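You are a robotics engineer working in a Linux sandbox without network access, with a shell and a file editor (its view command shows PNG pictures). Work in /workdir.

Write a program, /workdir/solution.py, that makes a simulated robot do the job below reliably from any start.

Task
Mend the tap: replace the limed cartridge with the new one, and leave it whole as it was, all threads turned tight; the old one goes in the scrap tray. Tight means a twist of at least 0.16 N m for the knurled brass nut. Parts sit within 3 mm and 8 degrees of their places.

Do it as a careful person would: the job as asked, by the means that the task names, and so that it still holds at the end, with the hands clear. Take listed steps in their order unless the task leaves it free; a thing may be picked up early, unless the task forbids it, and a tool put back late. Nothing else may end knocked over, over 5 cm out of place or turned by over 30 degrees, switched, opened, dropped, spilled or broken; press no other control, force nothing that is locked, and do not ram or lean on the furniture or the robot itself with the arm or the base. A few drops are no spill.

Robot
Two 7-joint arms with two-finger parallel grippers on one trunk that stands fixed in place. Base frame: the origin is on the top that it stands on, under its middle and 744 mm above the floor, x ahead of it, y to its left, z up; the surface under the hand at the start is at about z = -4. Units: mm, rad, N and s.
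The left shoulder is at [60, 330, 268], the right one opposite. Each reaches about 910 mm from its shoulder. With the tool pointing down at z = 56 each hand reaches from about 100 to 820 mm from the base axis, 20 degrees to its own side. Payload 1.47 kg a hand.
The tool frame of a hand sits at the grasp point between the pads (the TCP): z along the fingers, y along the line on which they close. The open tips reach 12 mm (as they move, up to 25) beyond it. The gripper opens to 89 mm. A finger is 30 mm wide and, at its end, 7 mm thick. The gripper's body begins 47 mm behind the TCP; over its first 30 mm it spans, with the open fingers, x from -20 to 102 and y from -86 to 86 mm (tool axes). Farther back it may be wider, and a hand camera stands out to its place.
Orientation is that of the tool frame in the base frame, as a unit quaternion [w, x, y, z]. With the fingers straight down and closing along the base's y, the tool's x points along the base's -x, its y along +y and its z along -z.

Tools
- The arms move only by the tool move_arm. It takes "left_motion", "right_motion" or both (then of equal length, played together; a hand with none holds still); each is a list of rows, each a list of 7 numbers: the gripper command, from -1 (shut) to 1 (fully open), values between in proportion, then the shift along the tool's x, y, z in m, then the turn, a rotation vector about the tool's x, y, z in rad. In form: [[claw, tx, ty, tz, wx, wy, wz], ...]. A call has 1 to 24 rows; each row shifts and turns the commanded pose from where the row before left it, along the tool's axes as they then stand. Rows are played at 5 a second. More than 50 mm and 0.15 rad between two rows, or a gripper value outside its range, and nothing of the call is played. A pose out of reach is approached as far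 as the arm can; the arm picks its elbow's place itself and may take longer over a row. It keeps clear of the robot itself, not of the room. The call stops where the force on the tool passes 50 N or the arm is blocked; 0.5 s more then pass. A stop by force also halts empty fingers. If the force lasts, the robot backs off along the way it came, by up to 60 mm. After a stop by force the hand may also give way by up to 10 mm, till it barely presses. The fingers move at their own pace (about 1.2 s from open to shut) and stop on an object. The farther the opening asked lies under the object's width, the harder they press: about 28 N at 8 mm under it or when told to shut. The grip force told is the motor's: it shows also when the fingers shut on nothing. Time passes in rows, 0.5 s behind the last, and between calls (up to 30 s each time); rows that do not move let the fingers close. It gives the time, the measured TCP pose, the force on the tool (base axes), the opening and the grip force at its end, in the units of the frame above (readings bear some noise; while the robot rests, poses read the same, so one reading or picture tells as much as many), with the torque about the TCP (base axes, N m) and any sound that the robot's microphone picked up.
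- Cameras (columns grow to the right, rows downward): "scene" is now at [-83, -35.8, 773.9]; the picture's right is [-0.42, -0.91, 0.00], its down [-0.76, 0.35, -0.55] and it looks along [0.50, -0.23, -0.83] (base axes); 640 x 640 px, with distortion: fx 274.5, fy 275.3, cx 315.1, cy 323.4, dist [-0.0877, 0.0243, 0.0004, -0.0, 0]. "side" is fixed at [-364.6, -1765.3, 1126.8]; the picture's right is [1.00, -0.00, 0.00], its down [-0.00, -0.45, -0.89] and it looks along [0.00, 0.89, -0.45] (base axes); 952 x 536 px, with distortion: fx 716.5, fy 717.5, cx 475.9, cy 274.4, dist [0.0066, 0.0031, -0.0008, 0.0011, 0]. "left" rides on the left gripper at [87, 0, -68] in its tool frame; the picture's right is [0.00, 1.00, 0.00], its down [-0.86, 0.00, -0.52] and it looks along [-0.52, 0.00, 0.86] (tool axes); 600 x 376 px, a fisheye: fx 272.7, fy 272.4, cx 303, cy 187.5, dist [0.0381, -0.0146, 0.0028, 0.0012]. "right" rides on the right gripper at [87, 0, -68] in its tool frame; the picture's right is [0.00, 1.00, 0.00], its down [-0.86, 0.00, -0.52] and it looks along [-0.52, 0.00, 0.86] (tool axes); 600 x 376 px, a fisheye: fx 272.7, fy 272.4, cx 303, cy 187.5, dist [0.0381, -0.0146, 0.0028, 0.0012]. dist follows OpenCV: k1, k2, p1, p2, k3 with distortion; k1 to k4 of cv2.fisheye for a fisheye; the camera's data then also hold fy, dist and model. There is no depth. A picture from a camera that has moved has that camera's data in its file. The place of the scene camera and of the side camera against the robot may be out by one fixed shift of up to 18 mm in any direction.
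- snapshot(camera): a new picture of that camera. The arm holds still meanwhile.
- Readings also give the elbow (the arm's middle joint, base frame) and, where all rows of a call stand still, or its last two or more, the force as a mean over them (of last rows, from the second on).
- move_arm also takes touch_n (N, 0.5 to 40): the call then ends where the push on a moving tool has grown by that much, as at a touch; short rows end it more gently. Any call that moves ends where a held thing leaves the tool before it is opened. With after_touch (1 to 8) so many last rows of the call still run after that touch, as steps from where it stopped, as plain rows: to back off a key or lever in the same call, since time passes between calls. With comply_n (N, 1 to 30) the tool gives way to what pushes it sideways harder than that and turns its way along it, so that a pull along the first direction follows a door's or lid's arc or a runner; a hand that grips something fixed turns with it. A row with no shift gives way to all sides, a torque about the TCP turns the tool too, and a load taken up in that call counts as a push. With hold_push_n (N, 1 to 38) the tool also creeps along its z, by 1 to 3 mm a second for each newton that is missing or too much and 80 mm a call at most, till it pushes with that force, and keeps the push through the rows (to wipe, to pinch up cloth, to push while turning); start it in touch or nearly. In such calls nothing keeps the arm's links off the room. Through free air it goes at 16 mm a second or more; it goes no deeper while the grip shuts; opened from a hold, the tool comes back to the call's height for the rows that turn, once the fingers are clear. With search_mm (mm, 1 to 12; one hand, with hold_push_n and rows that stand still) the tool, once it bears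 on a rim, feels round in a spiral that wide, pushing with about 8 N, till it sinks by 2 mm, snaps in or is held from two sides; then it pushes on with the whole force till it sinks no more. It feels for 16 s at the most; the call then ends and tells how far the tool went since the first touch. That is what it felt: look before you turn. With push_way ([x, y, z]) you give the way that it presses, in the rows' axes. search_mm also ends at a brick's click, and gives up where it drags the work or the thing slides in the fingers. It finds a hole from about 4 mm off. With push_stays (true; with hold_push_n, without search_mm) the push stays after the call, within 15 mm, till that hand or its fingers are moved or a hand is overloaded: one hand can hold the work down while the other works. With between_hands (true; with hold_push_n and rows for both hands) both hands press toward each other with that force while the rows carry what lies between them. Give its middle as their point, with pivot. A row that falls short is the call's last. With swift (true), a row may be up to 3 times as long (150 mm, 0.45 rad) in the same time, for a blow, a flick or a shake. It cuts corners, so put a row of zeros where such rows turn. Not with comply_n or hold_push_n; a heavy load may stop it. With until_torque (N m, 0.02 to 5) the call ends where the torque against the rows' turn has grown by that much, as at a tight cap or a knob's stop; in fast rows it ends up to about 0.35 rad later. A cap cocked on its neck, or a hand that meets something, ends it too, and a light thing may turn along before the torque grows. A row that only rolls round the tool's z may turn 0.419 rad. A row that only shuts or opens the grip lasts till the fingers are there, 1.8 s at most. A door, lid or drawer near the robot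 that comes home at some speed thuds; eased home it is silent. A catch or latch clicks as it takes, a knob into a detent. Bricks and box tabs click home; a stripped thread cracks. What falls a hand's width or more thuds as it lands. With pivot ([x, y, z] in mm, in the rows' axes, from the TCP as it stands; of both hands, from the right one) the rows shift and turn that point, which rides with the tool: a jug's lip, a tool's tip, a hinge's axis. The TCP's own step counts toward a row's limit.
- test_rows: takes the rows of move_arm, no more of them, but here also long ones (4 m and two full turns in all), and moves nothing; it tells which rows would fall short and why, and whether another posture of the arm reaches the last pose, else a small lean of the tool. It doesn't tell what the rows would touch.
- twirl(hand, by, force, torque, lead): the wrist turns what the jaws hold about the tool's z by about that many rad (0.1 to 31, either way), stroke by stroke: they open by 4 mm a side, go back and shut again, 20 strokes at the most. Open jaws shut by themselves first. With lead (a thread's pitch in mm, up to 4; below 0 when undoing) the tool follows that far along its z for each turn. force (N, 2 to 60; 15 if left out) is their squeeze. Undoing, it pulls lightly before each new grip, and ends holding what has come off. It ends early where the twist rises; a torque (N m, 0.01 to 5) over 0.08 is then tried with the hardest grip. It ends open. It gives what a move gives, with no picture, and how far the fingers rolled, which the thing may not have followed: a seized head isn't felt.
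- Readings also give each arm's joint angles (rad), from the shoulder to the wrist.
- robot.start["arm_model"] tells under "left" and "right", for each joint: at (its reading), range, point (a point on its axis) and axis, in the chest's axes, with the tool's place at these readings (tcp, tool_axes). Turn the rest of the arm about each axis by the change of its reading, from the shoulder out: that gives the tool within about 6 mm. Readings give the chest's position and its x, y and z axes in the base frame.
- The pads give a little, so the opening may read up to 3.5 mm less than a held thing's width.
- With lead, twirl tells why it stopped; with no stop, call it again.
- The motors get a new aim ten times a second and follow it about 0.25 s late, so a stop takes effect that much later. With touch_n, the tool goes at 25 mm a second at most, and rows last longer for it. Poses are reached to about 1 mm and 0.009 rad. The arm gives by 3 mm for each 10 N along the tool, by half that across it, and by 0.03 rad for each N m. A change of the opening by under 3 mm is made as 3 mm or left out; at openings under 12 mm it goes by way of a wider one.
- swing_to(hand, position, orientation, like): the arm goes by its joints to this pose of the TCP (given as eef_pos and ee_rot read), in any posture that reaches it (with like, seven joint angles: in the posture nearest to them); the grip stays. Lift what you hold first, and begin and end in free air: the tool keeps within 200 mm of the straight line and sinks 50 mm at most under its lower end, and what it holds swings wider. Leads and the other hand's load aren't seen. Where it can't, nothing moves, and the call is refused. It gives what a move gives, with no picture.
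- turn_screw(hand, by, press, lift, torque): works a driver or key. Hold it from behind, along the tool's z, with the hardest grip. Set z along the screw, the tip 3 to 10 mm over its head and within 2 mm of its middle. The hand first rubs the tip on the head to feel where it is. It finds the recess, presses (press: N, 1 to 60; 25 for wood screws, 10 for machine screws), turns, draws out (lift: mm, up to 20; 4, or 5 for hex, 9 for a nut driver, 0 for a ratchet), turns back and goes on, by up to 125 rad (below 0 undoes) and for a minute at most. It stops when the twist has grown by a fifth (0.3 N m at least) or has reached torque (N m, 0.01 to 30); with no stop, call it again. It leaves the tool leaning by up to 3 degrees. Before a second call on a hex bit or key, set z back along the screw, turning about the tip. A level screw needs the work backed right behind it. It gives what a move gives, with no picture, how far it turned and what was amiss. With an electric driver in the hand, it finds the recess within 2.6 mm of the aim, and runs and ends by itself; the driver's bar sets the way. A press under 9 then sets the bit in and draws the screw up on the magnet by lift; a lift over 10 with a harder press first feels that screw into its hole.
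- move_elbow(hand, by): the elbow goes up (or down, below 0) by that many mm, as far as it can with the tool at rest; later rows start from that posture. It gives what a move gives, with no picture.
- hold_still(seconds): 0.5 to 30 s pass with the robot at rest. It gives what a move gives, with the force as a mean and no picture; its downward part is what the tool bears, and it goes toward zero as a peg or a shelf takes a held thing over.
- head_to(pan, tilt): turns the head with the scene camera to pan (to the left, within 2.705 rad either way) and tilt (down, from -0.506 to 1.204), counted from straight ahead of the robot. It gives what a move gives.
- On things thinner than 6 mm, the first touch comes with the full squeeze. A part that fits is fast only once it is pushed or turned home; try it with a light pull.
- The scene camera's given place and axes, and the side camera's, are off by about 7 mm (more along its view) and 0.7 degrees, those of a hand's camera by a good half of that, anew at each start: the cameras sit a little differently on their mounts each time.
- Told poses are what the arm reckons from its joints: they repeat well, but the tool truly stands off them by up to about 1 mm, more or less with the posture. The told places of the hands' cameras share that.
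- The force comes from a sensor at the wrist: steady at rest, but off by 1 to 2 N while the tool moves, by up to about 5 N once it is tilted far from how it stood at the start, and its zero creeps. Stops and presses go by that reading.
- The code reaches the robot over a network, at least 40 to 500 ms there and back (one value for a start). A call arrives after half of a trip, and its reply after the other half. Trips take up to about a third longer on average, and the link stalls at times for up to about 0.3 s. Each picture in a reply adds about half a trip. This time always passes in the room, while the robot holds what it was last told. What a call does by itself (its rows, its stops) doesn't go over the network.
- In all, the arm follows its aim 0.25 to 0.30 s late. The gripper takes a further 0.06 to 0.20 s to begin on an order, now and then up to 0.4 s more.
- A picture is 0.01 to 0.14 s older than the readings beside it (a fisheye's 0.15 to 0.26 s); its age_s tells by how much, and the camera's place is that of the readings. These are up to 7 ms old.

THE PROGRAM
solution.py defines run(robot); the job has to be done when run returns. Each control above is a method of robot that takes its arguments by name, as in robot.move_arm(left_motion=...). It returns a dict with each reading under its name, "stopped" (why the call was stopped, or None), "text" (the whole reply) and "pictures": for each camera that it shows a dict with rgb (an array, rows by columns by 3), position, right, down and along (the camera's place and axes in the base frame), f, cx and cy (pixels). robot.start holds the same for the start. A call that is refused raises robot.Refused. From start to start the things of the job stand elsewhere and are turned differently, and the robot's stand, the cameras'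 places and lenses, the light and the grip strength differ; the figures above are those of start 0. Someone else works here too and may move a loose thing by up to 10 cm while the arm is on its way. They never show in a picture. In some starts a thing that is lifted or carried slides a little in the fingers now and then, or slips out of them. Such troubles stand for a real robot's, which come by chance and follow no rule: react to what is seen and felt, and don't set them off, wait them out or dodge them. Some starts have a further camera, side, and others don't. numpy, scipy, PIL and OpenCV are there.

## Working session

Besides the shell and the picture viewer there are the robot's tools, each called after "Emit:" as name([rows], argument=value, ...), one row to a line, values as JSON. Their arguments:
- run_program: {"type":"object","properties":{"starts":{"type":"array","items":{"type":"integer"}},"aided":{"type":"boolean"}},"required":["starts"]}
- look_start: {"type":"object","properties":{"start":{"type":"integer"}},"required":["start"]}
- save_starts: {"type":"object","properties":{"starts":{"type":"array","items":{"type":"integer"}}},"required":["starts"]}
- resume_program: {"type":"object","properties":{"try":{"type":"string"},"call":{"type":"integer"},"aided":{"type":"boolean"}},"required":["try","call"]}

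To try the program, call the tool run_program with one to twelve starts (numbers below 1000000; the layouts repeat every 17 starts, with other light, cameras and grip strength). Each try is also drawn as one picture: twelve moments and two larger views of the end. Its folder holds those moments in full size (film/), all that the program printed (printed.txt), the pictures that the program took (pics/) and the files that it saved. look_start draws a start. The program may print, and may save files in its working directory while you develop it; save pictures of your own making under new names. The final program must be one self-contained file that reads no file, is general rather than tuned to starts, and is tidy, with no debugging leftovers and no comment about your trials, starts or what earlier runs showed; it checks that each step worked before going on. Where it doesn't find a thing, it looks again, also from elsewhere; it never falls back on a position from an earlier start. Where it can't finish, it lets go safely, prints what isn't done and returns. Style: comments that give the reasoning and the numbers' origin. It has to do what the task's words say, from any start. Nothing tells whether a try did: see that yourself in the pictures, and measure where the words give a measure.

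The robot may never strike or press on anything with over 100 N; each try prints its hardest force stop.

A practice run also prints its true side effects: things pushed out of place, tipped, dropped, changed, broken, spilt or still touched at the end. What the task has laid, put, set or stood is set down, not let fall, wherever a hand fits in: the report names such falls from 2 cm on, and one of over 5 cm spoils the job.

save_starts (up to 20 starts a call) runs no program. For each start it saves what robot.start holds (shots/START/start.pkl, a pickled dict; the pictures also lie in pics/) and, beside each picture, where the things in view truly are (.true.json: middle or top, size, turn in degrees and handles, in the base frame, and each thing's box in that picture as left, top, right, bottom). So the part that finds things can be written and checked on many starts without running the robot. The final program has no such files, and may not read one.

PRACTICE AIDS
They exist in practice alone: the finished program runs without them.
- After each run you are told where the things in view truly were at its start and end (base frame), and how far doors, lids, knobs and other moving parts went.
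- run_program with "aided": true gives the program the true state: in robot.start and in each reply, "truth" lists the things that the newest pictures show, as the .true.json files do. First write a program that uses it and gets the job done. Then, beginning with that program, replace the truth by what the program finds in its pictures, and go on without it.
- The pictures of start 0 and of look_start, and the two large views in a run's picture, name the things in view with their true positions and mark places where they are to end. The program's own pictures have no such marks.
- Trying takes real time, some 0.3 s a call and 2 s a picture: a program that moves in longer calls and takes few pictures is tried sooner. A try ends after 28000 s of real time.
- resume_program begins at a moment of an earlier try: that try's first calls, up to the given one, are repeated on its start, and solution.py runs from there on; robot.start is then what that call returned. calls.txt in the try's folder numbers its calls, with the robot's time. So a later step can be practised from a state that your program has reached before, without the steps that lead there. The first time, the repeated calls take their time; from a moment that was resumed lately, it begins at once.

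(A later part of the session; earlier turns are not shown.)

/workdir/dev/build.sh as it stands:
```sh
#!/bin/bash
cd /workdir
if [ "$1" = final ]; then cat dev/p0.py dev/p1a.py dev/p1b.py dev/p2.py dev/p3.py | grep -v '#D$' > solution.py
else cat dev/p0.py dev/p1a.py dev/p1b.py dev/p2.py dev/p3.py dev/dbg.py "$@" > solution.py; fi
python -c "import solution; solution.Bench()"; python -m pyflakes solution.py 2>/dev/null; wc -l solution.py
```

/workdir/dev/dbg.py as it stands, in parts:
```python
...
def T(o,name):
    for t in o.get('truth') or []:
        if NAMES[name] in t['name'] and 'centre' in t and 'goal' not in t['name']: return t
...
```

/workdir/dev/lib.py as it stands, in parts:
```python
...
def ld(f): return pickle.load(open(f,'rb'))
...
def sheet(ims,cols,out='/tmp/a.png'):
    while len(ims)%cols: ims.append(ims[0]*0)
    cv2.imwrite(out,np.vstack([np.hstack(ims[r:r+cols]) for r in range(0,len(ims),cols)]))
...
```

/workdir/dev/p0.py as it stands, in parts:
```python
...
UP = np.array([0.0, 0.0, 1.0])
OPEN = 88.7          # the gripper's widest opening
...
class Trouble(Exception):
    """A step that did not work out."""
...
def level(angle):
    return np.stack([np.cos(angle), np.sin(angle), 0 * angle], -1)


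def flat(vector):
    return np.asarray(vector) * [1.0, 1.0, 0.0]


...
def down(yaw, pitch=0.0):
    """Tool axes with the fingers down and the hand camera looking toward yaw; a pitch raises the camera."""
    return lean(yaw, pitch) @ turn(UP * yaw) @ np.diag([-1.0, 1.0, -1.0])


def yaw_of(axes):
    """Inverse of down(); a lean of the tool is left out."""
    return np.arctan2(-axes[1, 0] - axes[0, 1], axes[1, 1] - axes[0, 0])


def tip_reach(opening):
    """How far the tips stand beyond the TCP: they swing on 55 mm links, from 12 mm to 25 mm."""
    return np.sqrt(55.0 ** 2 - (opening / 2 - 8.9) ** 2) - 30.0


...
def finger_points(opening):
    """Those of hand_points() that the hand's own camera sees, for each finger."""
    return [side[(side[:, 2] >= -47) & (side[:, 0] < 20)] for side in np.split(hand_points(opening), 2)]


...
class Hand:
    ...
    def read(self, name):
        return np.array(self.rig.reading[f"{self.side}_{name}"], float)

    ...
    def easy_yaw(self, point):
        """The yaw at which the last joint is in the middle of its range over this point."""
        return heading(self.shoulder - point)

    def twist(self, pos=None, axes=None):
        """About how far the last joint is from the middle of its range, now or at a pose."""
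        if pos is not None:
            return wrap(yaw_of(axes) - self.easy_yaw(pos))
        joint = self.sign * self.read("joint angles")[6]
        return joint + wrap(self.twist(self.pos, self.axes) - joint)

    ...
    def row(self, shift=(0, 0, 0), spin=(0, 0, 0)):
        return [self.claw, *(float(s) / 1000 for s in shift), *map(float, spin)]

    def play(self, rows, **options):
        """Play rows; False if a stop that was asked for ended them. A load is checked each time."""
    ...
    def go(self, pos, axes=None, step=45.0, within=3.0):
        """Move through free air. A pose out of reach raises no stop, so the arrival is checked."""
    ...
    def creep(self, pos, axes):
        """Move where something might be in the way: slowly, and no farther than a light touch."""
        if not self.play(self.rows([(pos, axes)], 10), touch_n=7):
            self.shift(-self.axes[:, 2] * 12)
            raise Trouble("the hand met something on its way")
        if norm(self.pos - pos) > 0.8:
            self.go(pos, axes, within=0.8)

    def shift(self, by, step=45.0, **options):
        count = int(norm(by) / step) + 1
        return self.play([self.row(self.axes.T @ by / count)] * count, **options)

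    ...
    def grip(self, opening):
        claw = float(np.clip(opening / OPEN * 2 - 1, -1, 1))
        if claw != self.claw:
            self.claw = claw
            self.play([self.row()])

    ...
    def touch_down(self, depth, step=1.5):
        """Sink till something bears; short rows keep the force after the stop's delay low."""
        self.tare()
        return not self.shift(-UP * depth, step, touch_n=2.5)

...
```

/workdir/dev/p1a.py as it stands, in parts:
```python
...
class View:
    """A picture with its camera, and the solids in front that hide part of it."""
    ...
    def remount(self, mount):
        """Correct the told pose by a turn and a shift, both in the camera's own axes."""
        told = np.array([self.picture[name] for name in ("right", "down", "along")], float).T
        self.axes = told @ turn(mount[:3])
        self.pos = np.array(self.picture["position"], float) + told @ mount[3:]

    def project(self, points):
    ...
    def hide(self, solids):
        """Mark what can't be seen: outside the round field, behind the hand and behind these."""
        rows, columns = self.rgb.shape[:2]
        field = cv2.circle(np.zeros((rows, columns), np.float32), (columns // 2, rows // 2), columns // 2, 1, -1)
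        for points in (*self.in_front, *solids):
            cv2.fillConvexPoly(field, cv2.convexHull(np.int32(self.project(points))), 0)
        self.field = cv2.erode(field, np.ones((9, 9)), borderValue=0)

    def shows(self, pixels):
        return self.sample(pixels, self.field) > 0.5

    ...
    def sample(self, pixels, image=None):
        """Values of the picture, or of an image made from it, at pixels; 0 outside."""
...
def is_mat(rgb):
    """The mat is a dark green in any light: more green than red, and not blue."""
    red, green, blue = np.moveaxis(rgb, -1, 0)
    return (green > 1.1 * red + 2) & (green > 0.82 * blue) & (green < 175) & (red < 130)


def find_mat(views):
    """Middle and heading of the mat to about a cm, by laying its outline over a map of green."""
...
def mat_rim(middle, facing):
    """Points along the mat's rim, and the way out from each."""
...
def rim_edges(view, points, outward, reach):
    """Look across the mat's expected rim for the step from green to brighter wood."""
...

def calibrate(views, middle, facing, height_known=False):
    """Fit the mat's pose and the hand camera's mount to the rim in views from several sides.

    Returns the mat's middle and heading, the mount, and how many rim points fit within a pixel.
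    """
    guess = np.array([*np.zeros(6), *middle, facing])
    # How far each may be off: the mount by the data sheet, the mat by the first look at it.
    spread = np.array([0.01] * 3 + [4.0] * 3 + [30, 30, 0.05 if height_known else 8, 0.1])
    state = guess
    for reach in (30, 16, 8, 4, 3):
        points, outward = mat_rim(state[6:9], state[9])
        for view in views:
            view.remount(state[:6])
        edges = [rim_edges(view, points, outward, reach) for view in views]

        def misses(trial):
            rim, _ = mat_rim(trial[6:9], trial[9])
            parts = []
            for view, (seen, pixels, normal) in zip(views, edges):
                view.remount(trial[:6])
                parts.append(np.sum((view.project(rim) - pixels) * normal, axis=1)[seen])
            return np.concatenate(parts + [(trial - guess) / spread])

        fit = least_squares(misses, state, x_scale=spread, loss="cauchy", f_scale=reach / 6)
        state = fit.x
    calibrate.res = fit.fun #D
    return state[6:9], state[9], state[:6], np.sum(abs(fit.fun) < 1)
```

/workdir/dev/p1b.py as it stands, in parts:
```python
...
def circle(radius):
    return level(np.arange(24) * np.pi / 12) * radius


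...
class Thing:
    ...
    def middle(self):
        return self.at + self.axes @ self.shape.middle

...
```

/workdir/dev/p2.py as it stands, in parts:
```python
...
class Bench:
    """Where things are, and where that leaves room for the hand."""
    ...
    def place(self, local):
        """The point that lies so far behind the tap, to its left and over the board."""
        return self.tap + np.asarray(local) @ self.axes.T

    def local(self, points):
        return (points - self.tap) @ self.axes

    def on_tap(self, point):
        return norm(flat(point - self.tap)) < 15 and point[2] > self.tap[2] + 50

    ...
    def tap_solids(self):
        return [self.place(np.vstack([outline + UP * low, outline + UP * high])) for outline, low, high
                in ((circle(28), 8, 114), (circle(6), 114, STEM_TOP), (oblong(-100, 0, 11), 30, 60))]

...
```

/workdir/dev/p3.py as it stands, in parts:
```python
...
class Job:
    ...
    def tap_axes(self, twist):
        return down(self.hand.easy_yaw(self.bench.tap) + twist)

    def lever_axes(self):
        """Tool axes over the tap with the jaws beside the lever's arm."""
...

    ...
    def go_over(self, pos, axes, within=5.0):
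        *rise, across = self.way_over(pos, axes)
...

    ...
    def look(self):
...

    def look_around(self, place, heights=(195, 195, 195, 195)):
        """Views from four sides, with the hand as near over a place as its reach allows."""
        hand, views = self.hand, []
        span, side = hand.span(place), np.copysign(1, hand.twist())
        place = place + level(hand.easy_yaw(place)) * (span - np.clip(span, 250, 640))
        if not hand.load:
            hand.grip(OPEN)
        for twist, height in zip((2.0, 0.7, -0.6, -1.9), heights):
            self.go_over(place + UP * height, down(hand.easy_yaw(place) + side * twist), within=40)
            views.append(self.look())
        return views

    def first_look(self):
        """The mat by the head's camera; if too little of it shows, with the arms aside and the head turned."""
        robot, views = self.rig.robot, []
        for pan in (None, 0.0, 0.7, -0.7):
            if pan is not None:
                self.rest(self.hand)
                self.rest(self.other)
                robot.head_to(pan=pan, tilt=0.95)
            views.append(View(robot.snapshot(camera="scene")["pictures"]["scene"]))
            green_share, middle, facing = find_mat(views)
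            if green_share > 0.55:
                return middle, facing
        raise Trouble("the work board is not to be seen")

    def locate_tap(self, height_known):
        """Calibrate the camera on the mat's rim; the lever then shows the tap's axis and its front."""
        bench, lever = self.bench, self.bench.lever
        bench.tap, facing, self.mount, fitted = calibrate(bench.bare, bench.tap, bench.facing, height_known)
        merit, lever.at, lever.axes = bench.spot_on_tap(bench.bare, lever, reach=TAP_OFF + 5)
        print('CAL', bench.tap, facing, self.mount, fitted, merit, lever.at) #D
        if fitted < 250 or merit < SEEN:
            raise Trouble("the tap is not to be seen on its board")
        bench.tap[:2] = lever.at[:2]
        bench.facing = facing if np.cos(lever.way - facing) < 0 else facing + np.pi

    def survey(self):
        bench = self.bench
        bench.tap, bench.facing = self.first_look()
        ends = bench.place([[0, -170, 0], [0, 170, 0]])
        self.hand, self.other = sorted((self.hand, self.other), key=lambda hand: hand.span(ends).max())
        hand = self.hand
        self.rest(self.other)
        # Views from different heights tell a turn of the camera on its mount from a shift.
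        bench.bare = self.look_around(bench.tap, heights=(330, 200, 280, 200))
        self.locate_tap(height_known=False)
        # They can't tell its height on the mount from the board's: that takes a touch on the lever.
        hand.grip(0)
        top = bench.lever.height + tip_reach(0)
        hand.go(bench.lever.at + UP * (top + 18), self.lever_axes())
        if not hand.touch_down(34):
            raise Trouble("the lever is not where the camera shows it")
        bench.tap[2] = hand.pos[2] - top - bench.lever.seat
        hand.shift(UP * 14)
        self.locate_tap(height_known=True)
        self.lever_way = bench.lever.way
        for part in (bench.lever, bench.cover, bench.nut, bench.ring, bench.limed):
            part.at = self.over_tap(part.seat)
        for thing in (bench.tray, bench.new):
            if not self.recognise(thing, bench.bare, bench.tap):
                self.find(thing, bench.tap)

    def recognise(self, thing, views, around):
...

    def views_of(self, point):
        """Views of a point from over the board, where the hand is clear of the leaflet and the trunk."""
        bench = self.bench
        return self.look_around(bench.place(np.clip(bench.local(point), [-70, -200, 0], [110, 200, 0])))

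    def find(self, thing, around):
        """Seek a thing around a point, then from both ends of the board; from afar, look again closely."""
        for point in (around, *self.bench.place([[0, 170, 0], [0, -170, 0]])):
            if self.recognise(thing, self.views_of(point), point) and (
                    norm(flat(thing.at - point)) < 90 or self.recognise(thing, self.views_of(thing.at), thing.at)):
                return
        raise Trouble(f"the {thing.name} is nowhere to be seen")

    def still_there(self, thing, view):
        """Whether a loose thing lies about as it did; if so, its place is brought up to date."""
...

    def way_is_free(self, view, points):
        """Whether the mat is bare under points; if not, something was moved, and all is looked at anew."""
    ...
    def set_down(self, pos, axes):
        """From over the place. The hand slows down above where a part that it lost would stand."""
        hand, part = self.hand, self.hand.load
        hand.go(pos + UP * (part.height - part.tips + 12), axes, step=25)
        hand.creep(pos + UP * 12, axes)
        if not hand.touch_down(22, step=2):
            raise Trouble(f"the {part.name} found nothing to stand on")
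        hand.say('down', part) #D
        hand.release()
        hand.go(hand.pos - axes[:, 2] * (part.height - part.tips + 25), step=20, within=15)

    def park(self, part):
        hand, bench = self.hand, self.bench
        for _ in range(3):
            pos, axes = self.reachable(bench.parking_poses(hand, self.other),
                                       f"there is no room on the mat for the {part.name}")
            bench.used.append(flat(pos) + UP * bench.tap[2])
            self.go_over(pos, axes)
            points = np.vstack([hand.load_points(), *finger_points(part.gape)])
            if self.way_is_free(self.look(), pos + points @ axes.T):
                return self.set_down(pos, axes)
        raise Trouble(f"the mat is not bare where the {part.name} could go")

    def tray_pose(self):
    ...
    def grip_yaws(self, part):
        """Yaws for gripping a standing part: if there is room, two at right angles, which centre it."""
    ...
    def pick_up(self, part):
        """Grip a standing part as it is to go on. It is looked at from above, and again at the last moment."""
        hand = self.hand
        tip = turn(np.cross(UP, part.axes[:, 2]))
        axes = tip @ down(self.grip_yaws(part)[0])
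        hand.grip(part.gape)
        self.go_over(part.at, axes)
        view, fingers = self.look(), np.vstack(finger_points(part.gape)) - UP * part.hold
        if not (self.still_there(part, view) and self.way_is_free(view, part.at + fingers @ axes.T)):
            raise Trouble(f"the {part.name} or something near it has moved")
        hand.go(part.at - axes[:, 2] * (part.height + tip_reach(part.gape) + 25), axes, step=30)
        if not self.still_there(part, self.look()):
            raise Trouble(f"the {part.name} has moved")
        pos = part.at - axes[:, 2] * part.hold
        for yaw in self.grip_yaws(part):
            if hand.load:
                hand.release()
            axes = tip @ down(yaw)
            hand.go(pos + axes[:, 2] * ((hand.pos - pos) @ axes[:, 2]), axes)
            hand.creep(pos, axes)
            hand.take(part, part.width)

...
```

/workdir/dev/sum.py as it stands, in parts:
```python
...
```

Emit:
run_program(starts=[0,3,7,12], aided=true)

```text
start 0: the program ran to its end; ended at 802 s after 522 calls; force stops 0; side effects: none; picture: runs/016_start0/film.png
truly, at the start (base frame, mm): new cartridge middle [382.0, -273.0, 47.0], turned 80.0 degrees; chrome tap cover middle [266.0, -102.0, 100.0], turned -76.0 degrees; black tap lever middle [237.0, -110.0, 140.0], turned -76.0 degrees; scrap tray top [258.0, -275.0, 12.0], turned -76.0 degrees; tap leaflet middle [528.0, -71.0, 129.0], turned -78.0 degrees; basin tap body middle [241.0, -108.0, 50.0], turned -76.0 degrees; tap work board middle [275.0, -100.0, 9.0], turned -76.0 degrees; red t-shirt middle [378.0, -714.0, 28.0], its own corners (two of the hem, then the upper outer ends) [[302.0, -738.0, -3.0], [370.0, -712.0, -3.0], [449.0, -797.0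, -3.0], [305.0, -653.0, -3.0]], the middle of its top edge [464.0, -715.0, 1.0], 21% lying open; scrap tray middle [258.0, -275.0, 21.0], turned -76.0 degrees
truly, at the end (base frame, mm): new cartridge middle [266.0, -102.0, 107.0], turned 84.0 degrees; chrome tap cover middle [266.0, -102.0, 100.0], turned -28.0 degrees; black tap lever middle [237.0, -108.0, 140.0], turned -78.0 degrees; limed cartridge middle [266.0, -277.0, 51.0], turned -86.0 degrees; scrap tray top [259.0, -278.0, 12.0], turned -78.0 degrees; basin tap body middle [242.0, -108.0, 50.0], turned -76.0 degrees; tap work board middle [275.0, -100.0, 9.0], turned -76.0 degrees; scrap tray middle [259.0, -278.0, 21.0], turned -78.0 degrees; tap leaflet middle [528.0, -71.0, 129.0], turned -78.0 degrees; steamer tank lid middle [142.0, 795.0, 211.0], turned to -0.0 degrees (shut 0.0, open 115.0); facial steamer middle [160.0, 800.0, 225.0], turned -76.0 degrees
truly, parts that move: steamer tank lid turns from 0 (shut) to 115 (open) degrees: -0 at the start, -0 to -0 on the way, -0 at the end

start 3: the program ran to its end; ended at 25 s after 14 calls; force stops 1, the hardest at 69 N; side effects: none; picture: runs/016_start3/film.png
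truly, at the start (base frame, mm): new cartridge middle [410.0, 58.0, 47.0], turned 126.0 degrees; chrome tap cover middle [403.0, 175.0, 100.0], turned -145.0 degrees; black tap lever middle [386.0, 199.0, 140.0], turned -145.0 degrees; scrap tray top [239.0, 122.0, 12.0], turned -145.0 degrees; basin tap body middle [389.0, 196.0, 50.0], turned -145.0 degrees; tap leaflet middle [603.0, -20.0, 128.0], turned -142.0 degrees; tap work board middle [409.0, 167.0, 9.0], turned -145.0 degrees; scrap tray middle [239.0, 122.0, 20.0], turned -145.0 degrees
truly, at the end (base frame, mm): new cartridge middle [410.0, 58.0, 47.0], turned 126.0 degrees; chrome tap cover middle [403.0, 175.0, 100.0], turned -145.0 degrees; black tap lever middle [386.0, 199.0, 140.0], turned -145.0 degrees; scrap tray top [239.0, 122.0, 12.0], turned -145.0 degrees; basin tap body middle [389.0, 196.0, 50.0], turned -145.0 degrees; tap work board middle [409.0, 167.0, 9.0], turned -145.0 degrees; scrap tray middle [239.0, 122.0, 20.0], turned -145.0 degrees; tap leaflet middle [603.0, -20.0, 128.0], turned -142.0 degrees

start 7: the program ran to its end; ended at 1219 s after 553 calls; force stops 0; side effects: none; picture: runs/016_start7/film.png
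truly, at the start (base frame, mm): new cartridge middle [627.0, 165.0, 46.0], turned 12.0 degrees; chrome tap cover middle [532.0, 24.0, 99.0], turned 3.0 degrees; black tap lever middle [534.0, -5.0, 139.0], turned 3.0 degrees; scrap tray top [699.0, -18.0, 11.0], turned 3.0 degrees; basin tap body middle [533.0, -1.0, 49.0], turned 3.0 degrees; tap leaflet middle [594.0, 323.0, 128.0], turned 5.0 degrees; tap work board middle [532.0, 34.0, 8.0], turned 3.0 degrees; scrap tray middle [699.0, -18.0, 19.0], turned 3.0 degrees
truly, at the end (base frame, mm): new cartridge middle [627.0, 165.0, 46.0], turned 12.0 degrees; red pressure ring middle [390.0, 97.0, 12.0], turned 53.0 degrees; knurled brass nut middle [434.0, 3.0, 25.0], turned 116.0 degrees; chrome tap cover middle [282.0, 30.0, 29.0], turned 63.0 degrees; black tap lever middle [384.0, 23.0, 16.0], turned 7.0 degrees; limed cartridge middle [702.0, 7.0, 50.0], turned -108.0 degrees; scrap tray top [699.0, -18.0, 11.0], turned 3.0 degrees; tap leaflet middle [594.0, 323.0, 128.0], turned 5.0 degrees; basin tap body middle [533.0, 0.0, 49.0], turned 3.0 degrees; tap work board middle [532.0, 34.0, 8.0], turned 3.0 degrees; scrap tray middle [699.0, -18.0, 19.0], turned 3.0 degrees

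start 12: the program ran to its end; ended at 680 s after 375 calls; force stops 0; side effects: none; picture: runs/016_start12/film.png
truly, at the start (base frame, mm): new cartridge middle [431.0, -216.0, 48.0], turned 82.0 degrees; chrome tap cover middle [303.0, -128.0, 101.0], turned -98.0 degrees; black tap lever middle [274.0, -124.0, 141.0], turned -98.0 degrees; scrap tray top [230.0, -285.0, 13.0], turned -98.0 degrees; basin tap body middle [278.0, -125.0, 51.0], turned -98.0 degrees; tap leaflet middle [581.0, -181.0, 129.0], turned -95.0 degrees; tap work board middle [313.0, -130.0, 10.0], turned -98.0 degrees; scrap tray middle [230.0, -285.0, 21.0], turned -98.0 degrees
truly, at the end (base frame, mm): new cartridge middle [303.0, -128.0, 108.0], turned 38.0 degrees; chrome tap cover middle [303.0, -129.0, 101.0], turned -75.0 degrees; black tap lever middle [273.0, -125.0, 141.0], turned -97.0 degrees; limed cartridge middle [228.0, -285.0, 52.0], turned 125.0 degrees; scrap tray top [230.0, -285.0, 13.0], turned -98.0 degrees; basin tap body middle [278.0, -125.0, 51.0], turned -98.0 degrees; tap work board middle [313.0, -130.0, 10.0], turned -98.0 degrees; scrap tray middle [230.0, -285.0, 21.0], turned -98.0 degrees; water jug middle [311.0, 699.0, 169.0], turned -78.0 degrees; tap leaflet middle [581.0, -181.0, 129.0], turned -95.0 degrees; facial steamer middle [550.0, 745.0, 226.0], turned -98.0 degrees
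truly, parts that move: steamer tank lid turns from 0 (shut) to 115 (open) degrees: -0 at the start, -0 to -0 on the way, -0 at the end
```

```bash
cd /workdir; python dev/sum.py 016; grep . runs/016_start3/printed.txt | cut -c1-250; cat runs/016_start3/calls.txt | cut -c1-200; grep -E '^(still|SIGHT|AIM )' runs/016_start{0,12}/printed.txt | cut -d: -f2 | cut -c1-130
```

```text
== 016_start0 ['794.9'] [] DONE
    Trying again: the nut slipped in the fingers.
    Trying again: the nut slipped in the fingers.
    Trying again: the limed cartridge slipped in the fingers.
    RETRY not bare
    gaps [ne20.4 ri15.1 ri0.2 nu6.2 co0.8 le2.4] home [0.1 -0.1 0.4 0.1 0.1] still [nu.81 nu.65 nu.82 nu.63 li.69 li.72 sc.74 li.61 ne.75 ne.76 ri.80 ri.66 nu.79 nu.59 co.71 co.53 le.69 le.65] aim [-2.8]
== 016_start3 [] ['Stopped: the left arm was stopped: stopped in row 7 (left hand): the force on the tool passed its limit at 69 '] FAILED
    gaps [] home [] still [] aim []
== 016_start7 ['1137.7'] ['Stopped: the new cartridge or something near it has moved.'] FAILED
    RETRY not bare
    RETRY not bare
    RETRY not bare
    Trying again: the mat is not bare where the nut could go.
    RETRY not bare
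    RETRY not bare
    RETRY not bare
    Trying again: the mat is not bare where the nut could go.
    RETRY not bare
    RETRY not bare
    RETRY not bare
    Trying again: the mat is not bare where the nut could go.
    RETRY not bare
    RETRY not bare
    RETRY not bare
    Trying again: the mat is not bare where the nut could go.
    RETRY not bare
    RETRY not bare
    RETRY not bare
    Trying again: the mat is not bare where the nut could go.
    RETRY not bare
    RETRY not bare
    RETRY not bare
    RETRY not bare
    Trying again: the new cartridge or something near it has moved.
    RETRY not bare
    Trying again: the new cartridge or something near it has moved.
    RETRY not bare
    Trying again: the new cartridge or something near it has moved.
    RETRY not bare
    Trying again: the new cartridge or something near it has moved.
    RETRY not bare
    Trying again: the new cartridge or something near it has moved.
    RETRY not bare
    Trying again: the new cartridge or something near it has moved.
    RETRY not bare
    gaps [] home [] still [nu.74 nu.63 sc.44 li.82 ne.47 ne.51 ne.50 ne.51 ne.50 ne.51 ne.52] aim []
== 016_start12 ['670.8'] [] DONE
    gaps [ne22.0 ri-0.3 nu9.6 co1.9 le2.1] home [0.0 -0.1 0.8 0.1 0.4] still [sc.76 li.58 ne.58 ne.51 ri.81 ri.67 nu.80 nu.61 co.66 co.51 le.67 le.67] aim [0.57]
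CAL [409.43595591 167.28682934 -88.84716193] 2.177799270870381 [-2.31845865e-03  6.18177580e-04  4.03892994e-04 -2.68650597e-01
 -5.31165227e+01  8.50263446e+01] 541 0.5530280764067466 [403.35851877 174.90260218  31.42180637]
Stopped: the left arm was stopped: stopped in row 7 (left hand): the force on the tool passed its limit at 69 N (the readings are from after the stop); the commanded pose is now the measured one.
Not done: take off the lever, take off the cover, take off the nut, take off the ring, scrap the limed cartridge, put on the new cartridge, put on the ring, put on the nut, put on the cover, put on the lever
1 0.2 s snapshot
2 4.2 s move_arm
3 7.3 s move_arm
4 7.6 s snapshot
5 10.4 s move_arm
6 10.7 s snapshot
7 13.5 s move_arm
8 13.7 s snapshot
9 16.6 s move_arm
10 16.8 s snapshot
11 20.0 s move_arm
12 21.9 s move_arm
13 23.3 s move_arm
14 24.7 s move_arm
SIGHT scrap tray pic 5 merit 0.78 [260.4, -275.0, 8.3] tilt 0 err [2.4, 0.0, -0.2] truetilt 0
SIGHT new cartridge pic 5 merit 0.71 [384.4, -273.0, 8.3] tilt 0 err [2.4, 0.0, 0.5] truetilt 0
SIGHT nut pic 12 merit 0.69 [140.1, 70.5, 8.3] tilt 0 err [1.1, -0.5, 0.3] truetilt 0
still nut pic 13 merit 0.81 [141.3, 71.1, 8.3] tilt 0 err [2.3, 0.1, 0.3] truetilt 0
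still nut pic 14 merit 0.65 [141.1, 70.3, 8.3] tilt 0 err [2.1, -0.7, 0.3] truetilt 0
SIGHT nut pic 18 merit 0.72 [150.6, 70.1, 8.3] tilt 0 err [1.6, 0.1, 0.3] truetilt 0
still nut pic 19 merit 0.82 [149.4, 69.0, 8.3] tilt 0 err [0.4, -1.0, 0.3] truetilt 0
still nut pic 20 merit 0.63 [149.4, 69.1, 8.3] tilt 0 err [0.4, -0.9, 0.3] truetilt 0
SIGHT limed cartridge pic 26 merit 0.72 [319.9, -153.1, 23.3] tilt 90 err [0.9, -0.7, 0.3] truetilt 90
SIGHT lever pic 31 merit 0.43 [270.2, 42.7, 11.8] tilt 13 err [-1.2, -1.9, 0.2] truetilt 13 dyaw 0.8
SIGHT cover pic 31 merit 0.34 [52.1, -9.5, 21.8] tilt 90 err [-224.8, -171.3, -8.2] truetilt 0
SIGHT nut pic 31 merit 0.51 [155.2, -9.0, 8.3] tilt 0 err [-2.8, -3.0, 0.3] truetilt 0
SIGHT ring pic 31 merit 0.32 [177.0, 74.4, 8.3] tilt 0 err [-1.0, -4.6, -0.2] truetilt 0
SIGHT new cartridge pic 31 merit 0.69 [382.6, -273.3, 8.3] tilt 0 err [0.6, -0.3, 0.5] truetilt 0
SIGHT scrap tray pic 31 merit 0.78 [259.5, -278.1, 8.3] tilt 0 err [0.5, -0.1, -0.2] truetilt 0
SIGHT limed cartridge pic 36 merit 0.54 [376.9, -342.6, 8.3] tilt 0 err [0.9, 0.4, 0.5] truetilt 0
still limed cartridge pic 37 merit 0.69 [375.2, -344.2, 8.3] tilt 0 err [-0.8, -1.2, 0.5] truetilt 0
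still limed cartridge pic 38 merit 0.72 [375.2, -343.3, 8.3] tilt 0 err [-0.8, -0.3, 0.5] truetilt 0
still scrap tray pic 39 merit 0.74 [257.0, -277.9, 8.3] tilt 0 err [-2.0, 0.1, -0.2] truetilt 0
still limed cartridge pic 40 merit 0.61 [266.5, -277.9, 12.3] tilt 0 err [0.5, -0.9, 0.5] truetilt 0
still new cartridge pic 41 merit 0.75 [383.5, -273.9, 8.3] tilt 0 err [1.5, -0.9, 0.5] truetilt 0
still new cartridge pic 42 merit 0.76 [381.6, -273.9, 8.3] tilt 0 err [-0.4, -0.9, 0.5] truetilt 0
still ring pic 43 merit 0.80 [180.4, 78.8, 8.5] tilt 1 err [2.4, -0.2, -0.0] truetilt 0
still ring pic 44 merit 0.66 [179.2, 77.6, 8.5] tilt 1 err [1.3, -1.3, -0.0] truetilt 0
still nut pic 45 merit 0.79 [157.8, -7.4, 8.3] tilt 0 err [-0.2, -1.4, 0.3] truetilt 0
still nut pic 46 merit 0.59 [158.1, -7.6, 8.3] tilt 0 err [0.1, -1.6, 0.3] truetilt 0
still cover pic 47 merit 0.71 [267.4, 143.2, 8.4] tilt 0 err [3.5, -0.8, 0.4] truetilt 0
still cover pic 48 merit 0.53 [265.6, 142.7, 8.4] tilt 0 err [1.6, -1.3, 0.4] truetilt 0
still lever pic 49 merit 0.69 [273.2, 43.5, 11.8] tilt 13 err [1.7, -0.5, 0.2] truetilt 13 dyaw -0.2
still lever pic 50 merit 0.65 [273.1, 42.7, 11.8] tilt 13 err [1.5, -1.3, 0.2] truetilt 13 dyaw -0.2
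AIM lever pic 51 merit 0.61 [268.5, -103.6, 129.3] tilt 0 err [2.7, -1.9, 1.8] truetilt 0 dyaw 0.2
SIGHT scrap tray pic 5 merit 0.77 [227.5, -284.3, 8.6] tilt 0 err [-2.5, 0.7, 0.1] truetilt 0
SIGHT new cartridge pic 5 merit 0.61 [429.8, -216.7, 8.6] tilt 0 err [-1.2, -0.7, -0.2] truetilt 0
still scrap tray pic 10 merit 0.76 [228.7, -283.8, 8.6] tilt 0 err [-1.3, 1.2, 0.1] truetilt 0
still limed cartridge pic 11 merit 0.58 [227.7, -285.3, 12.6] tilt 0 err [-0.3, -0.3, -0.2] truetilt 0
still new cartridge pic 12 merit 0.58 [430.3, -215.8, 8.6] tilt 0 err [-0.7, 0.2, -0.2] truetilt 0
still new cartridge pic 13 merit 0.51 [430.9, -215.7, 8.6] tilt 0 err [-0.1, 0.3, -0.2] truetilt 0
still ring pic 14 merit 0.81 [348.8, -361.1, 8.7] tilt 0 err [0.9, -1.1, 0.2] truetilt 0
still ring pic 15 merit 0.67 [347.4, -360.1, 8.7] tilt 0 err [-0.6, -0.1, 0.2] truetilt 0
still nut pic 16 merit 0.80 [251.3, 80.5, 8.8] tilt 0 err [-0.6, -0.6, -0.2] truetilt 0
still nut pic 17 merit 0.61 [251.1, 80.3, 8.8] tilt 0 err [-0.8, -0.8, -0.2] truetilt 0
still cover pic 18 merit 0.66 [394.2, 80.5, 8.7] tilt 0 err [-0.8, 0.5, -0.3] truetilt 0
still cover pic 19 merit 0.51 [394.1, 79.9, 8.7] tilt 0 err [-1.0, -0.1, -0.3] truetilt 0
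still lever pic 20 merit 0.67 [346.2, 7.9, 12.2] tilt 13 err [-1.2, 0.4, -0.5] truetilt 13 dyaw 0.6
still lever pic 21 merit 0.67 [346.3, 6.9, 12.2] tilt 13 err [-1.0, -0.0, -0.5] truetilt 13 dyaw -0.4
AIM lever pic 22 merit 0.73 [305.0, -129.5, 129.7] tilt 0 err [2.7, -0.6, 1.2] truetilt 0 dyaw -0.6
```

View /workdir/runs/016_start3/film.png

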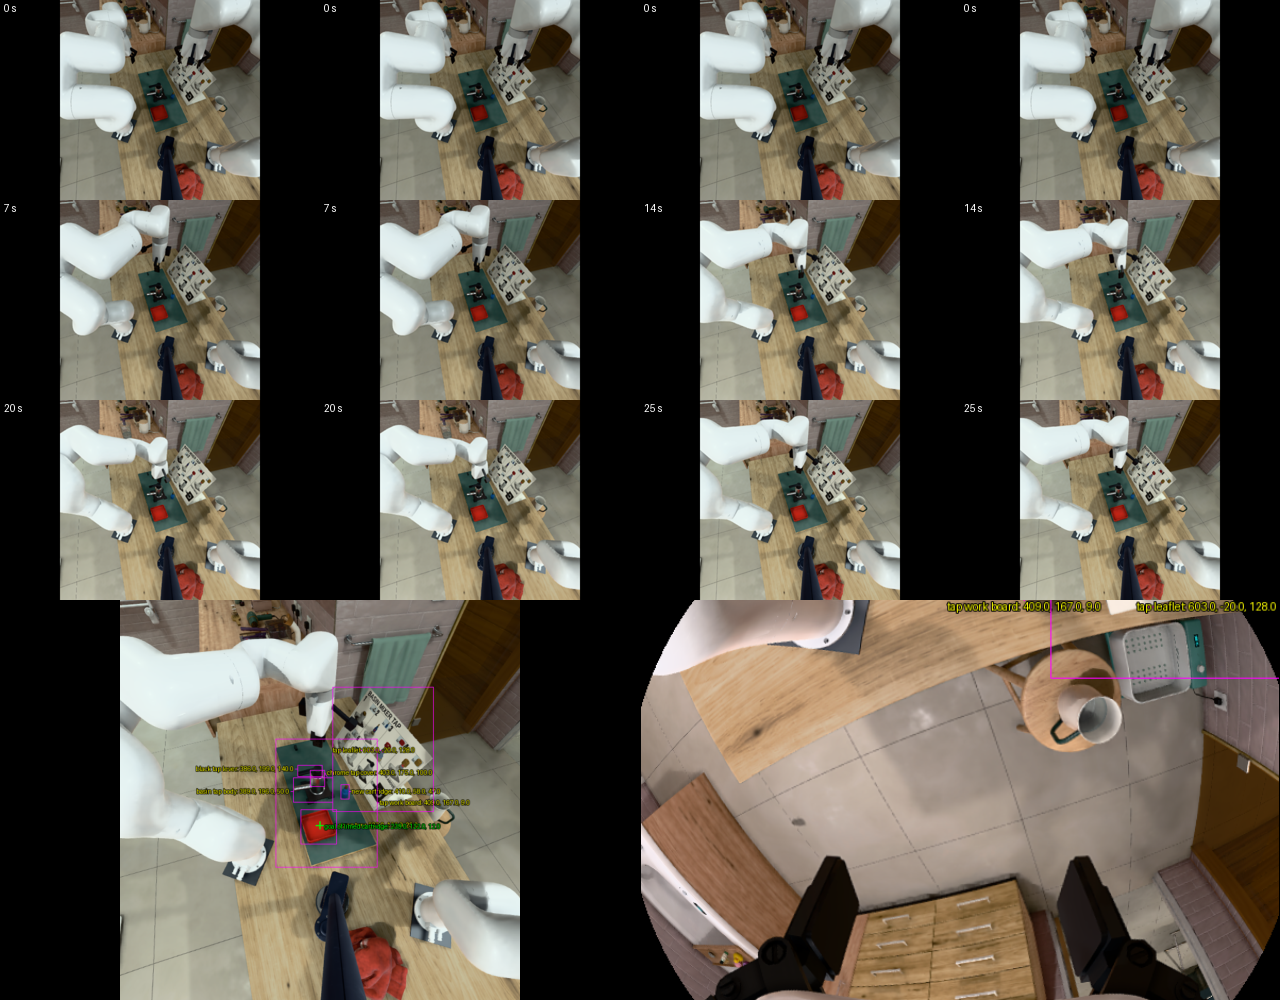

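```bash
cd /workdir; grep -E '^(still|RETRY not|CAL|SIGHT (scrap|new))' runs/016_start7/printed.txt | cut -c1-130 | (head -12; echo ...; tail -28 | head -12); cat >> dev/lib.py <<'E'
def load_state(f):
    d=ld(f); B=Bench(); B.tap,B.facing=d['tap'],d['facing']
    for t,(a,x) in zip(B.things,d['things']): t.at,t.axes=a,x
    v=View(d['pic'],d['mount'],[d['p']+q@d['R'].T for q in finger_points(d['w'])+([d['load']] if d['load'] is not None else [])])
    return d,B,v
def masked(v): return np.ascontiguousarray(np.uint8(v.picture['rgb'][:,:,::-1]*(0.7+.3*v.field[...,None])+[60,0,0]*(1-v.field[...,None])))
E
cat > /tmp/e1.py <<'E'
exec(open('/workdir/dev/lib.py').read())
L=open('runs/016_start7/printed.txt').read()
n=[8,13,int(re.search(r'still scrap tray pic (\d+)',L).group(1)),int(re.search(r'still new cartridge pic (\d+)',L).group(1))]; ims=[]
for k in n:
    d,B,v=load_state(f'runs/016_start7/{k:03d}.pkl'); v.hide(B.tap_solids()+[t.points for t in B.things if t.at is not None]); i=masked(v)
    g=B.place(np.array(list(product(range(-110,131,4),range(-240,241,4),[0])))); px=v.project(g); bad=v.shows(px)&~is_mat(v.sample(px))
    for p in px[bad]: cv2.circle(i,tuple(np.int32(p)),1,(0,0,255),-1)
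    print(k,v.sample(px[bad])[::60].round()[:6].tolist()); ims.append(i[::-1,::-1])
sheet(ims,2)
E
python /tmp/e1.py
```

```text
CAL [532.78145872  31.67706438   6.51990246] 1.7821030630564199 [ 9.60094434e-04  9.33341949e-02 -1.49099210e-01 -1.36940380e+01
CAL [532.80521954  31.62347586   7.22474698] 1.787583892289879 [ 9.80996570e-04  9.62029579e-02 -1.53786499e-01 -1.41928576e+01
SIGHT scrap tray pic 5 merit 0.79 [706.1, 8.5, 7.2] tilt 0 err [7.1, 26.5, 0.7] truetilt 0
SIGHT new cartridge pic 5 merit 0.64 [604.4, 176.2, 7.2] tilt 0 err [-22.6, 11.2, 0.4] truetilt 0
RETRY not bare
SIGHT new cartridge pic 12 merit 0.15 [522.5, 9.2, 70.2] tilt 0 err [-104.5, -155.8, 63.4] truetilt 0
SIGHT scrap tray pic 12 merit 0.48 [683.0, 38.0, 7.2] tilt 0 err [-16.0, 56.0, 0.7] truetilt 0
RETRY not bare
SIGHT new cartridge pic 17 merit 0.19 [516.3, 19.1, 67.8] tilt 0 err [-110.7, -145.9, 61.0] truetilt 0
SIGHT scrap tray pic 17 merit 0.53 [686.8, 30.9, 7.2] tilt 0 err [-12.2, 48.9, 0.7] truetilt 0
RETRY not bare
SIGHT new cartridge pic 22 merit 0.16 [524.1, 10.6, 69.7] tilt 0 err [-102.9, -154.4, 62.9] truetilt 0
...
8 [[224.0, 188.0, 128.0], [248.0, 215.0, 152.0], [238.0, 204.0, 141.0], [211.0, 175.0, 117.0], [213.0, 179.0, 123.0], [144.0, 125.0, 92.0]]
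13 [[235.0, 196.0, 132.0], [203.0, 171.0, 118.0], [211.0, 180.0, 124.0], [179.0, 154.0, 108.0], [159.0, 134.0, 87.0], [119.0, 101.0, 66.0]]
107 [[55.0, 56.0, 49.0], [159.0, 41.0, 51.0], [178.0, 32.0, 42.0], [72.0, 7.0, 12.0], [29.0, 31.0, 27.0], [118.0, 119.0, 92.0]]
109 [[45.0, 51.0, 46.0], [16.0, 17.0, 13.0], [155.0, 130.0, 90.0], [189.0, 160.0, 110.0], [224.0, 191.0, 135.0], [192.0, 159.0, 103.0]]
```

View /tmp/a.png

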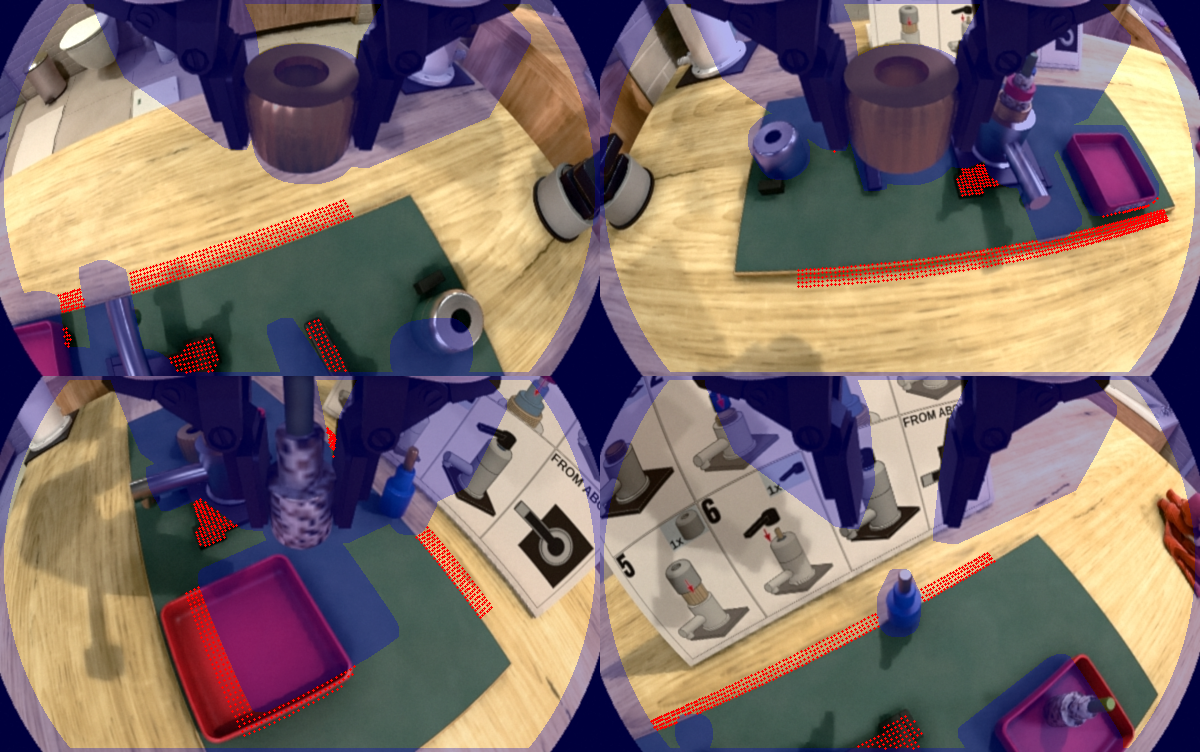

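```bash
cd /workdir; python - <<'E'
s=open('dev/p1a.py').read()
a=s.index("def calibrate")
s=s[:a]+'''def calibrate(views, middle, facing):
    """Fit the mat's pose, but for its height, and the hand camera's mount to the rim in several views.

    Returns the mat's middle and heading, the mount, and how many rim points fit to half a pixel.
    """
    guess = np.array([*np.zeros(6), *middle[:2], facing])
    # How far each may be off: the mount by the data sheet, the mat by the first look at it.
    spread = np.array([0.01] * 3 + [5.0] * 3 + [30, 30, 0.1])

    def rim(state):
        for view in views:
            view.remount(state[:6])
        return mat_rim(np.array([*state[6:8], middle[2]]), state[8])

    def misses(state, edges, reach):
        points, _ = rim(state)
        gaps = np.concatenate([np.sum((view.project(points) - pixels) * normal, axis=1)[seen]
                               for view, (seen, pixels, normal) in zip(views, edges)])
        # The arc tangent keeps edges that aren't the rim from pulling.
        return np.r_[np.arctan(4 * gaps / reach), (state - guess) / spread]

    state = guess
    for reach in (30, 16, 8, 4, 3):
        points, outward = rim(state)
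        edges = [rim_edges(view, points, outward, reach) for view in views]
        state = least_squares(misses, state, x_scale=spread, args=(edges, reach)).x
    return np.array([*state[6:8], middle[2]]), state[8], state[:6], np.sum(abs(misses(state, edges, 4)) < 0.46)


'''
open('dev/p1a.py','w').write(s)

s=open('dev/p3.py').read()
a=s.index("    def look_around"); b=s.index("    def first_look")
s=s[:a]+'''    def look_from(self, point, twist):
        """A view with the hand as near a point as its reach allows."""
        hand = self.hand
        span = hand.span(point)
        point = point + level(hand.easy_yaw(point)) * (span - np.clip(span, 250, 640))
        if not hand.load:
            hand.grip(OPEN)
        self.go_over(point, down(hand.easy_yaw(point) + twist), within=40)
        return self.look()

    def look_around(self, point):
        """Views of a point from four sides, with the hand over the board, clear of the leaflet and the trunk."""
        point = self.bench.place(np.clip(self.bench.local(point), [-70, -200, 195], [110, 200, 195]))
        side = np.copysign(1, self.hand.twist())
        return [self.look_from(point, side * twist) for twist in (2.0, 0.7, -0.6, -1.9)]

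'''+s[b:]
a=s.index("    def views_of"); b=s.index("    def find(")
s=s[:a]+s[b:]
s=s.replace("self.views_of(","self.look_around(")
s=s.replace("def locate_tap(self, height_known)","def locate_tap(self)").replace(", bench.facing, height_known)",", bench.facing)")
s=s.replace("self.locate_tap(height_known=False)","self.locate_tap()").replace("self.locate_tap(height_known=True)","self.locate_tap()")
s=s.replace('''        # Views from different heights tell a turn of the camera on its mount from a shift.
        bench.bare = self.look_around(bench.tap, heights=(330, 200, 280, 200))
''','''        # Only views from different places and heights tell a turn of the camera on its mount
        # from a shift, and from a turn of the board.
        side = np.copysign(1, hand.twist())
        bench.bare = [self.look_from(bench.place([0, left, height]), side * twist) for left, height, twist
                      in ((0, 330, 2.0), (0, 205, 0.7), (140, 280, 0.2), (-140, 280, -0.6), (0, 205, -1.9))]
''')
s=s.replace('''        hand.go(bench.lever.at + UP * (top + 18), self.lever_axes())
        if not hand.touch_down(34):''','''        hand.go(bench.lever.at + UP * (top + 30), self.lever_axes())
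        if not hand.touch_down(55):''')
s=s.replace('''        views = self.look_around(self.hand.pos)
        for thing in bench.things:
            if thing.at is not None and not bench.on_tap(thing.at):
                self.recognise(thing, views, thing.at)
''','''        here = self.hand.pos
        views = self.look_around(here)
        for thing in bench.things:
            # Things are moved by 100 mm at most.
            if thing.at is not None and not bench.on_tap(thing.at) and norm(flat(thing.at - here)) < 200:
                self.recognise(thing, views, here)
''')
s=s.replace('''        """From over the place. The hand slows down above where a part that it lost would stand."""
        hand, part = self.hand, self.hand.load
        hand.go(pos + UP * (part.height - part.tips + 12), axes, step=25)
''','''        """From over the place, and gently from the height of the tallest loose thing on."""
        hand, part = self.hand, self.hand.load
        hand.go(pos + UP * 85, axes, step=25)
''')
s=s.replace('''                return self.set_down(pos, axes)
        raise Trouble(f"the mat is not bare where the {part.name} could go")
''','''                break
        self.set_down(pos, axes)
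''')
a=s.index("        axes = tip @ down(self.grip_yaws(part)[0])"); b=s.index("        pos = part.at - axes[:, 2] * part.hold")
s=s[:a]+'''        fingers = np.vstack(finger_points(part.gape)) - UP * part.hold
        for _ in range(2):
            axes = tip @ down(self.grip_yaws(part)[0])
            hand.grip(part.gape)
            self.go_over(part.at, axes)
            view = self.look()
            if not self.still_there(part, view):
                raise Trouble(f"the {part.name} is not where it was")
            if self.way_is_free(view, part.at + fingers @ axes.T):
                break
        axes = tip @ down(self.grip_yaws(part)[0])
        hand.grip(part.gape)
        self.go_over(part.at, axes)
        hand.creep(part.at - axes[:, 2] * (part.height + tip_reach(part.gape) + 25), axes)
        if not self.still_there(part, self.look()):
            raise Trouble(f"the {part.name} is not where it was")
'''+s[b:]
open('dev/p3.py','w').write(s)
E
python - <<'E'
s=open('/workdir/dev/p3.py').read()
a=s.index("        fingers = np.vstack(finger_points(part.gape)) - UP * part.hold"); b=s.index("        hand.creep(part.at - axes[:, 2] * (part.height")
s=s[:a]+'''        fingers = np.vstack(finger_points(part.gape)) - UP * part.hold
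        for looked_anew in (False, True):
            axes = tip @ down(self.grip_yaws(part)[0])
            hand.grip(part.gape)
            self.go_over(part.at, axes)
            view = self.look()
            if not self.still_there(part, view):
                raise Trouble(f"the {part.name} is not where it was")
            if looked_anew or self.way_is_free(view, part.at + fingers @ axes.T):
                break
'''+s[b:]
open('/workdir/dev/p3.py','w').write(s)
E
cat > dev/inject.py <<'E'
_move=Job.move; _rng=[]
def move(s,part,deliver,tries=7):
    if not _rng: _rng.append(np.random.default_rng(int(abs(s.bench.tap).sum())+SEED))
    r=_rng[0]; first=[r.random()<PROB.get(part.name,PROB.get('all',0))]
    def d(part):
        if first[0]:
            first[0]=False; h=s.hand; rad=r.uniform(*RAD); a=r.uniform(-3.14,3.14)
            s.go_over(s.bench.tap+level(a+s.bench.facing)*rad,down(yaw_of(h.axes)) if abs(h.twist(s.bench.tap,h.axes))<2.5 else s.tap_axes(0))
            v=h.axes.T@level(r.uniform(0,6.28))*r.uniform(0,20)/1000; c=(h.opening+12)/OPEN*2-1
            s.rig.robot.move_arm(**{h.side+'_motion':[[c,*map(float,v),0,0,0]]*3})
            print('INJECT',part.name,round(rad),round(np.degrees(a)))
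            h.play([h.row()])
        deliver(part)
    _move(s,part,d,tries)
Job.move=move
E
echo "SEED=0; PROB={'all':0.6}; RAD=(0,70)" > /tmp/cfg.py; dev/build.sh /tmp/cfg.py dev/inject.py
cat > /tmp/e2.py <<'E'
exec(open('/workdir/dev/lib.py').read())
for s,ks in ((7,(2,3,4,5,6,107)),(0,(2,3,5,6,39)),(12,(2,3,5,6,10)),(3,(2,3,4,5))):
    V=[View(ld(f'runs/016_start{s}/{k:03d}.pkl')['pic']) for k in ks]; m,p,f=find_mat([View(ld(f'runs/016_start{s}/001.pkl')['pic'])])
    for dz in (0,12): 
        q=calibrate(V,p+UP*dz,f); print(s,q[0],np.degrees(q[1]),np.degrees(q[2][:3]),q[2][3:],q[3])
E
python /tmp/e2.py
```

```text
1407 solution.py
7 [531.99  33.42   7.  ] 92.62134851278417 [-0.04  0.38 -0.37] [ 1.32 -1.83 -0.61] 707
7 [532.41  33.2   19.  ] 92.97472354350518 [ 0.1   0.55 -0.7 ] [  0.92   5.48 -10.88] 633
0 [276.11 -99.93   7.  ] 13.778729611024838 [ 0.12 -0.29  0.56] [ 3.7   5.79 -8.7 ] 417
0 [275.87 -98.84  19.  ] 14.640892946418674 [-0.07  0.33 -0.13] [  1.17  10.73 -19.72] 453
12 [ 312.01 -130.13    7.  ] 171.79601245867053 [ 0.04  0.1  -0.25] [-1.49 -0.61 -2.99] 594
12 [ 312.17 -129.58   19.  ] 172.72157302937867 [ 0.19  0.18 -1.13] [  1.17   6.23 -13.74] 491
3 [409.49 167.1    7.  ] 124.81405515152166 [-0.13  0.06 -0.  ] [-0.22 -3.62  2.91] 492
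3 [409.49 167.07  19.  ] 124.81191731538657 [-0.13  0.06 -0.  ] [-0.2   2.56 -7.37] 486
```

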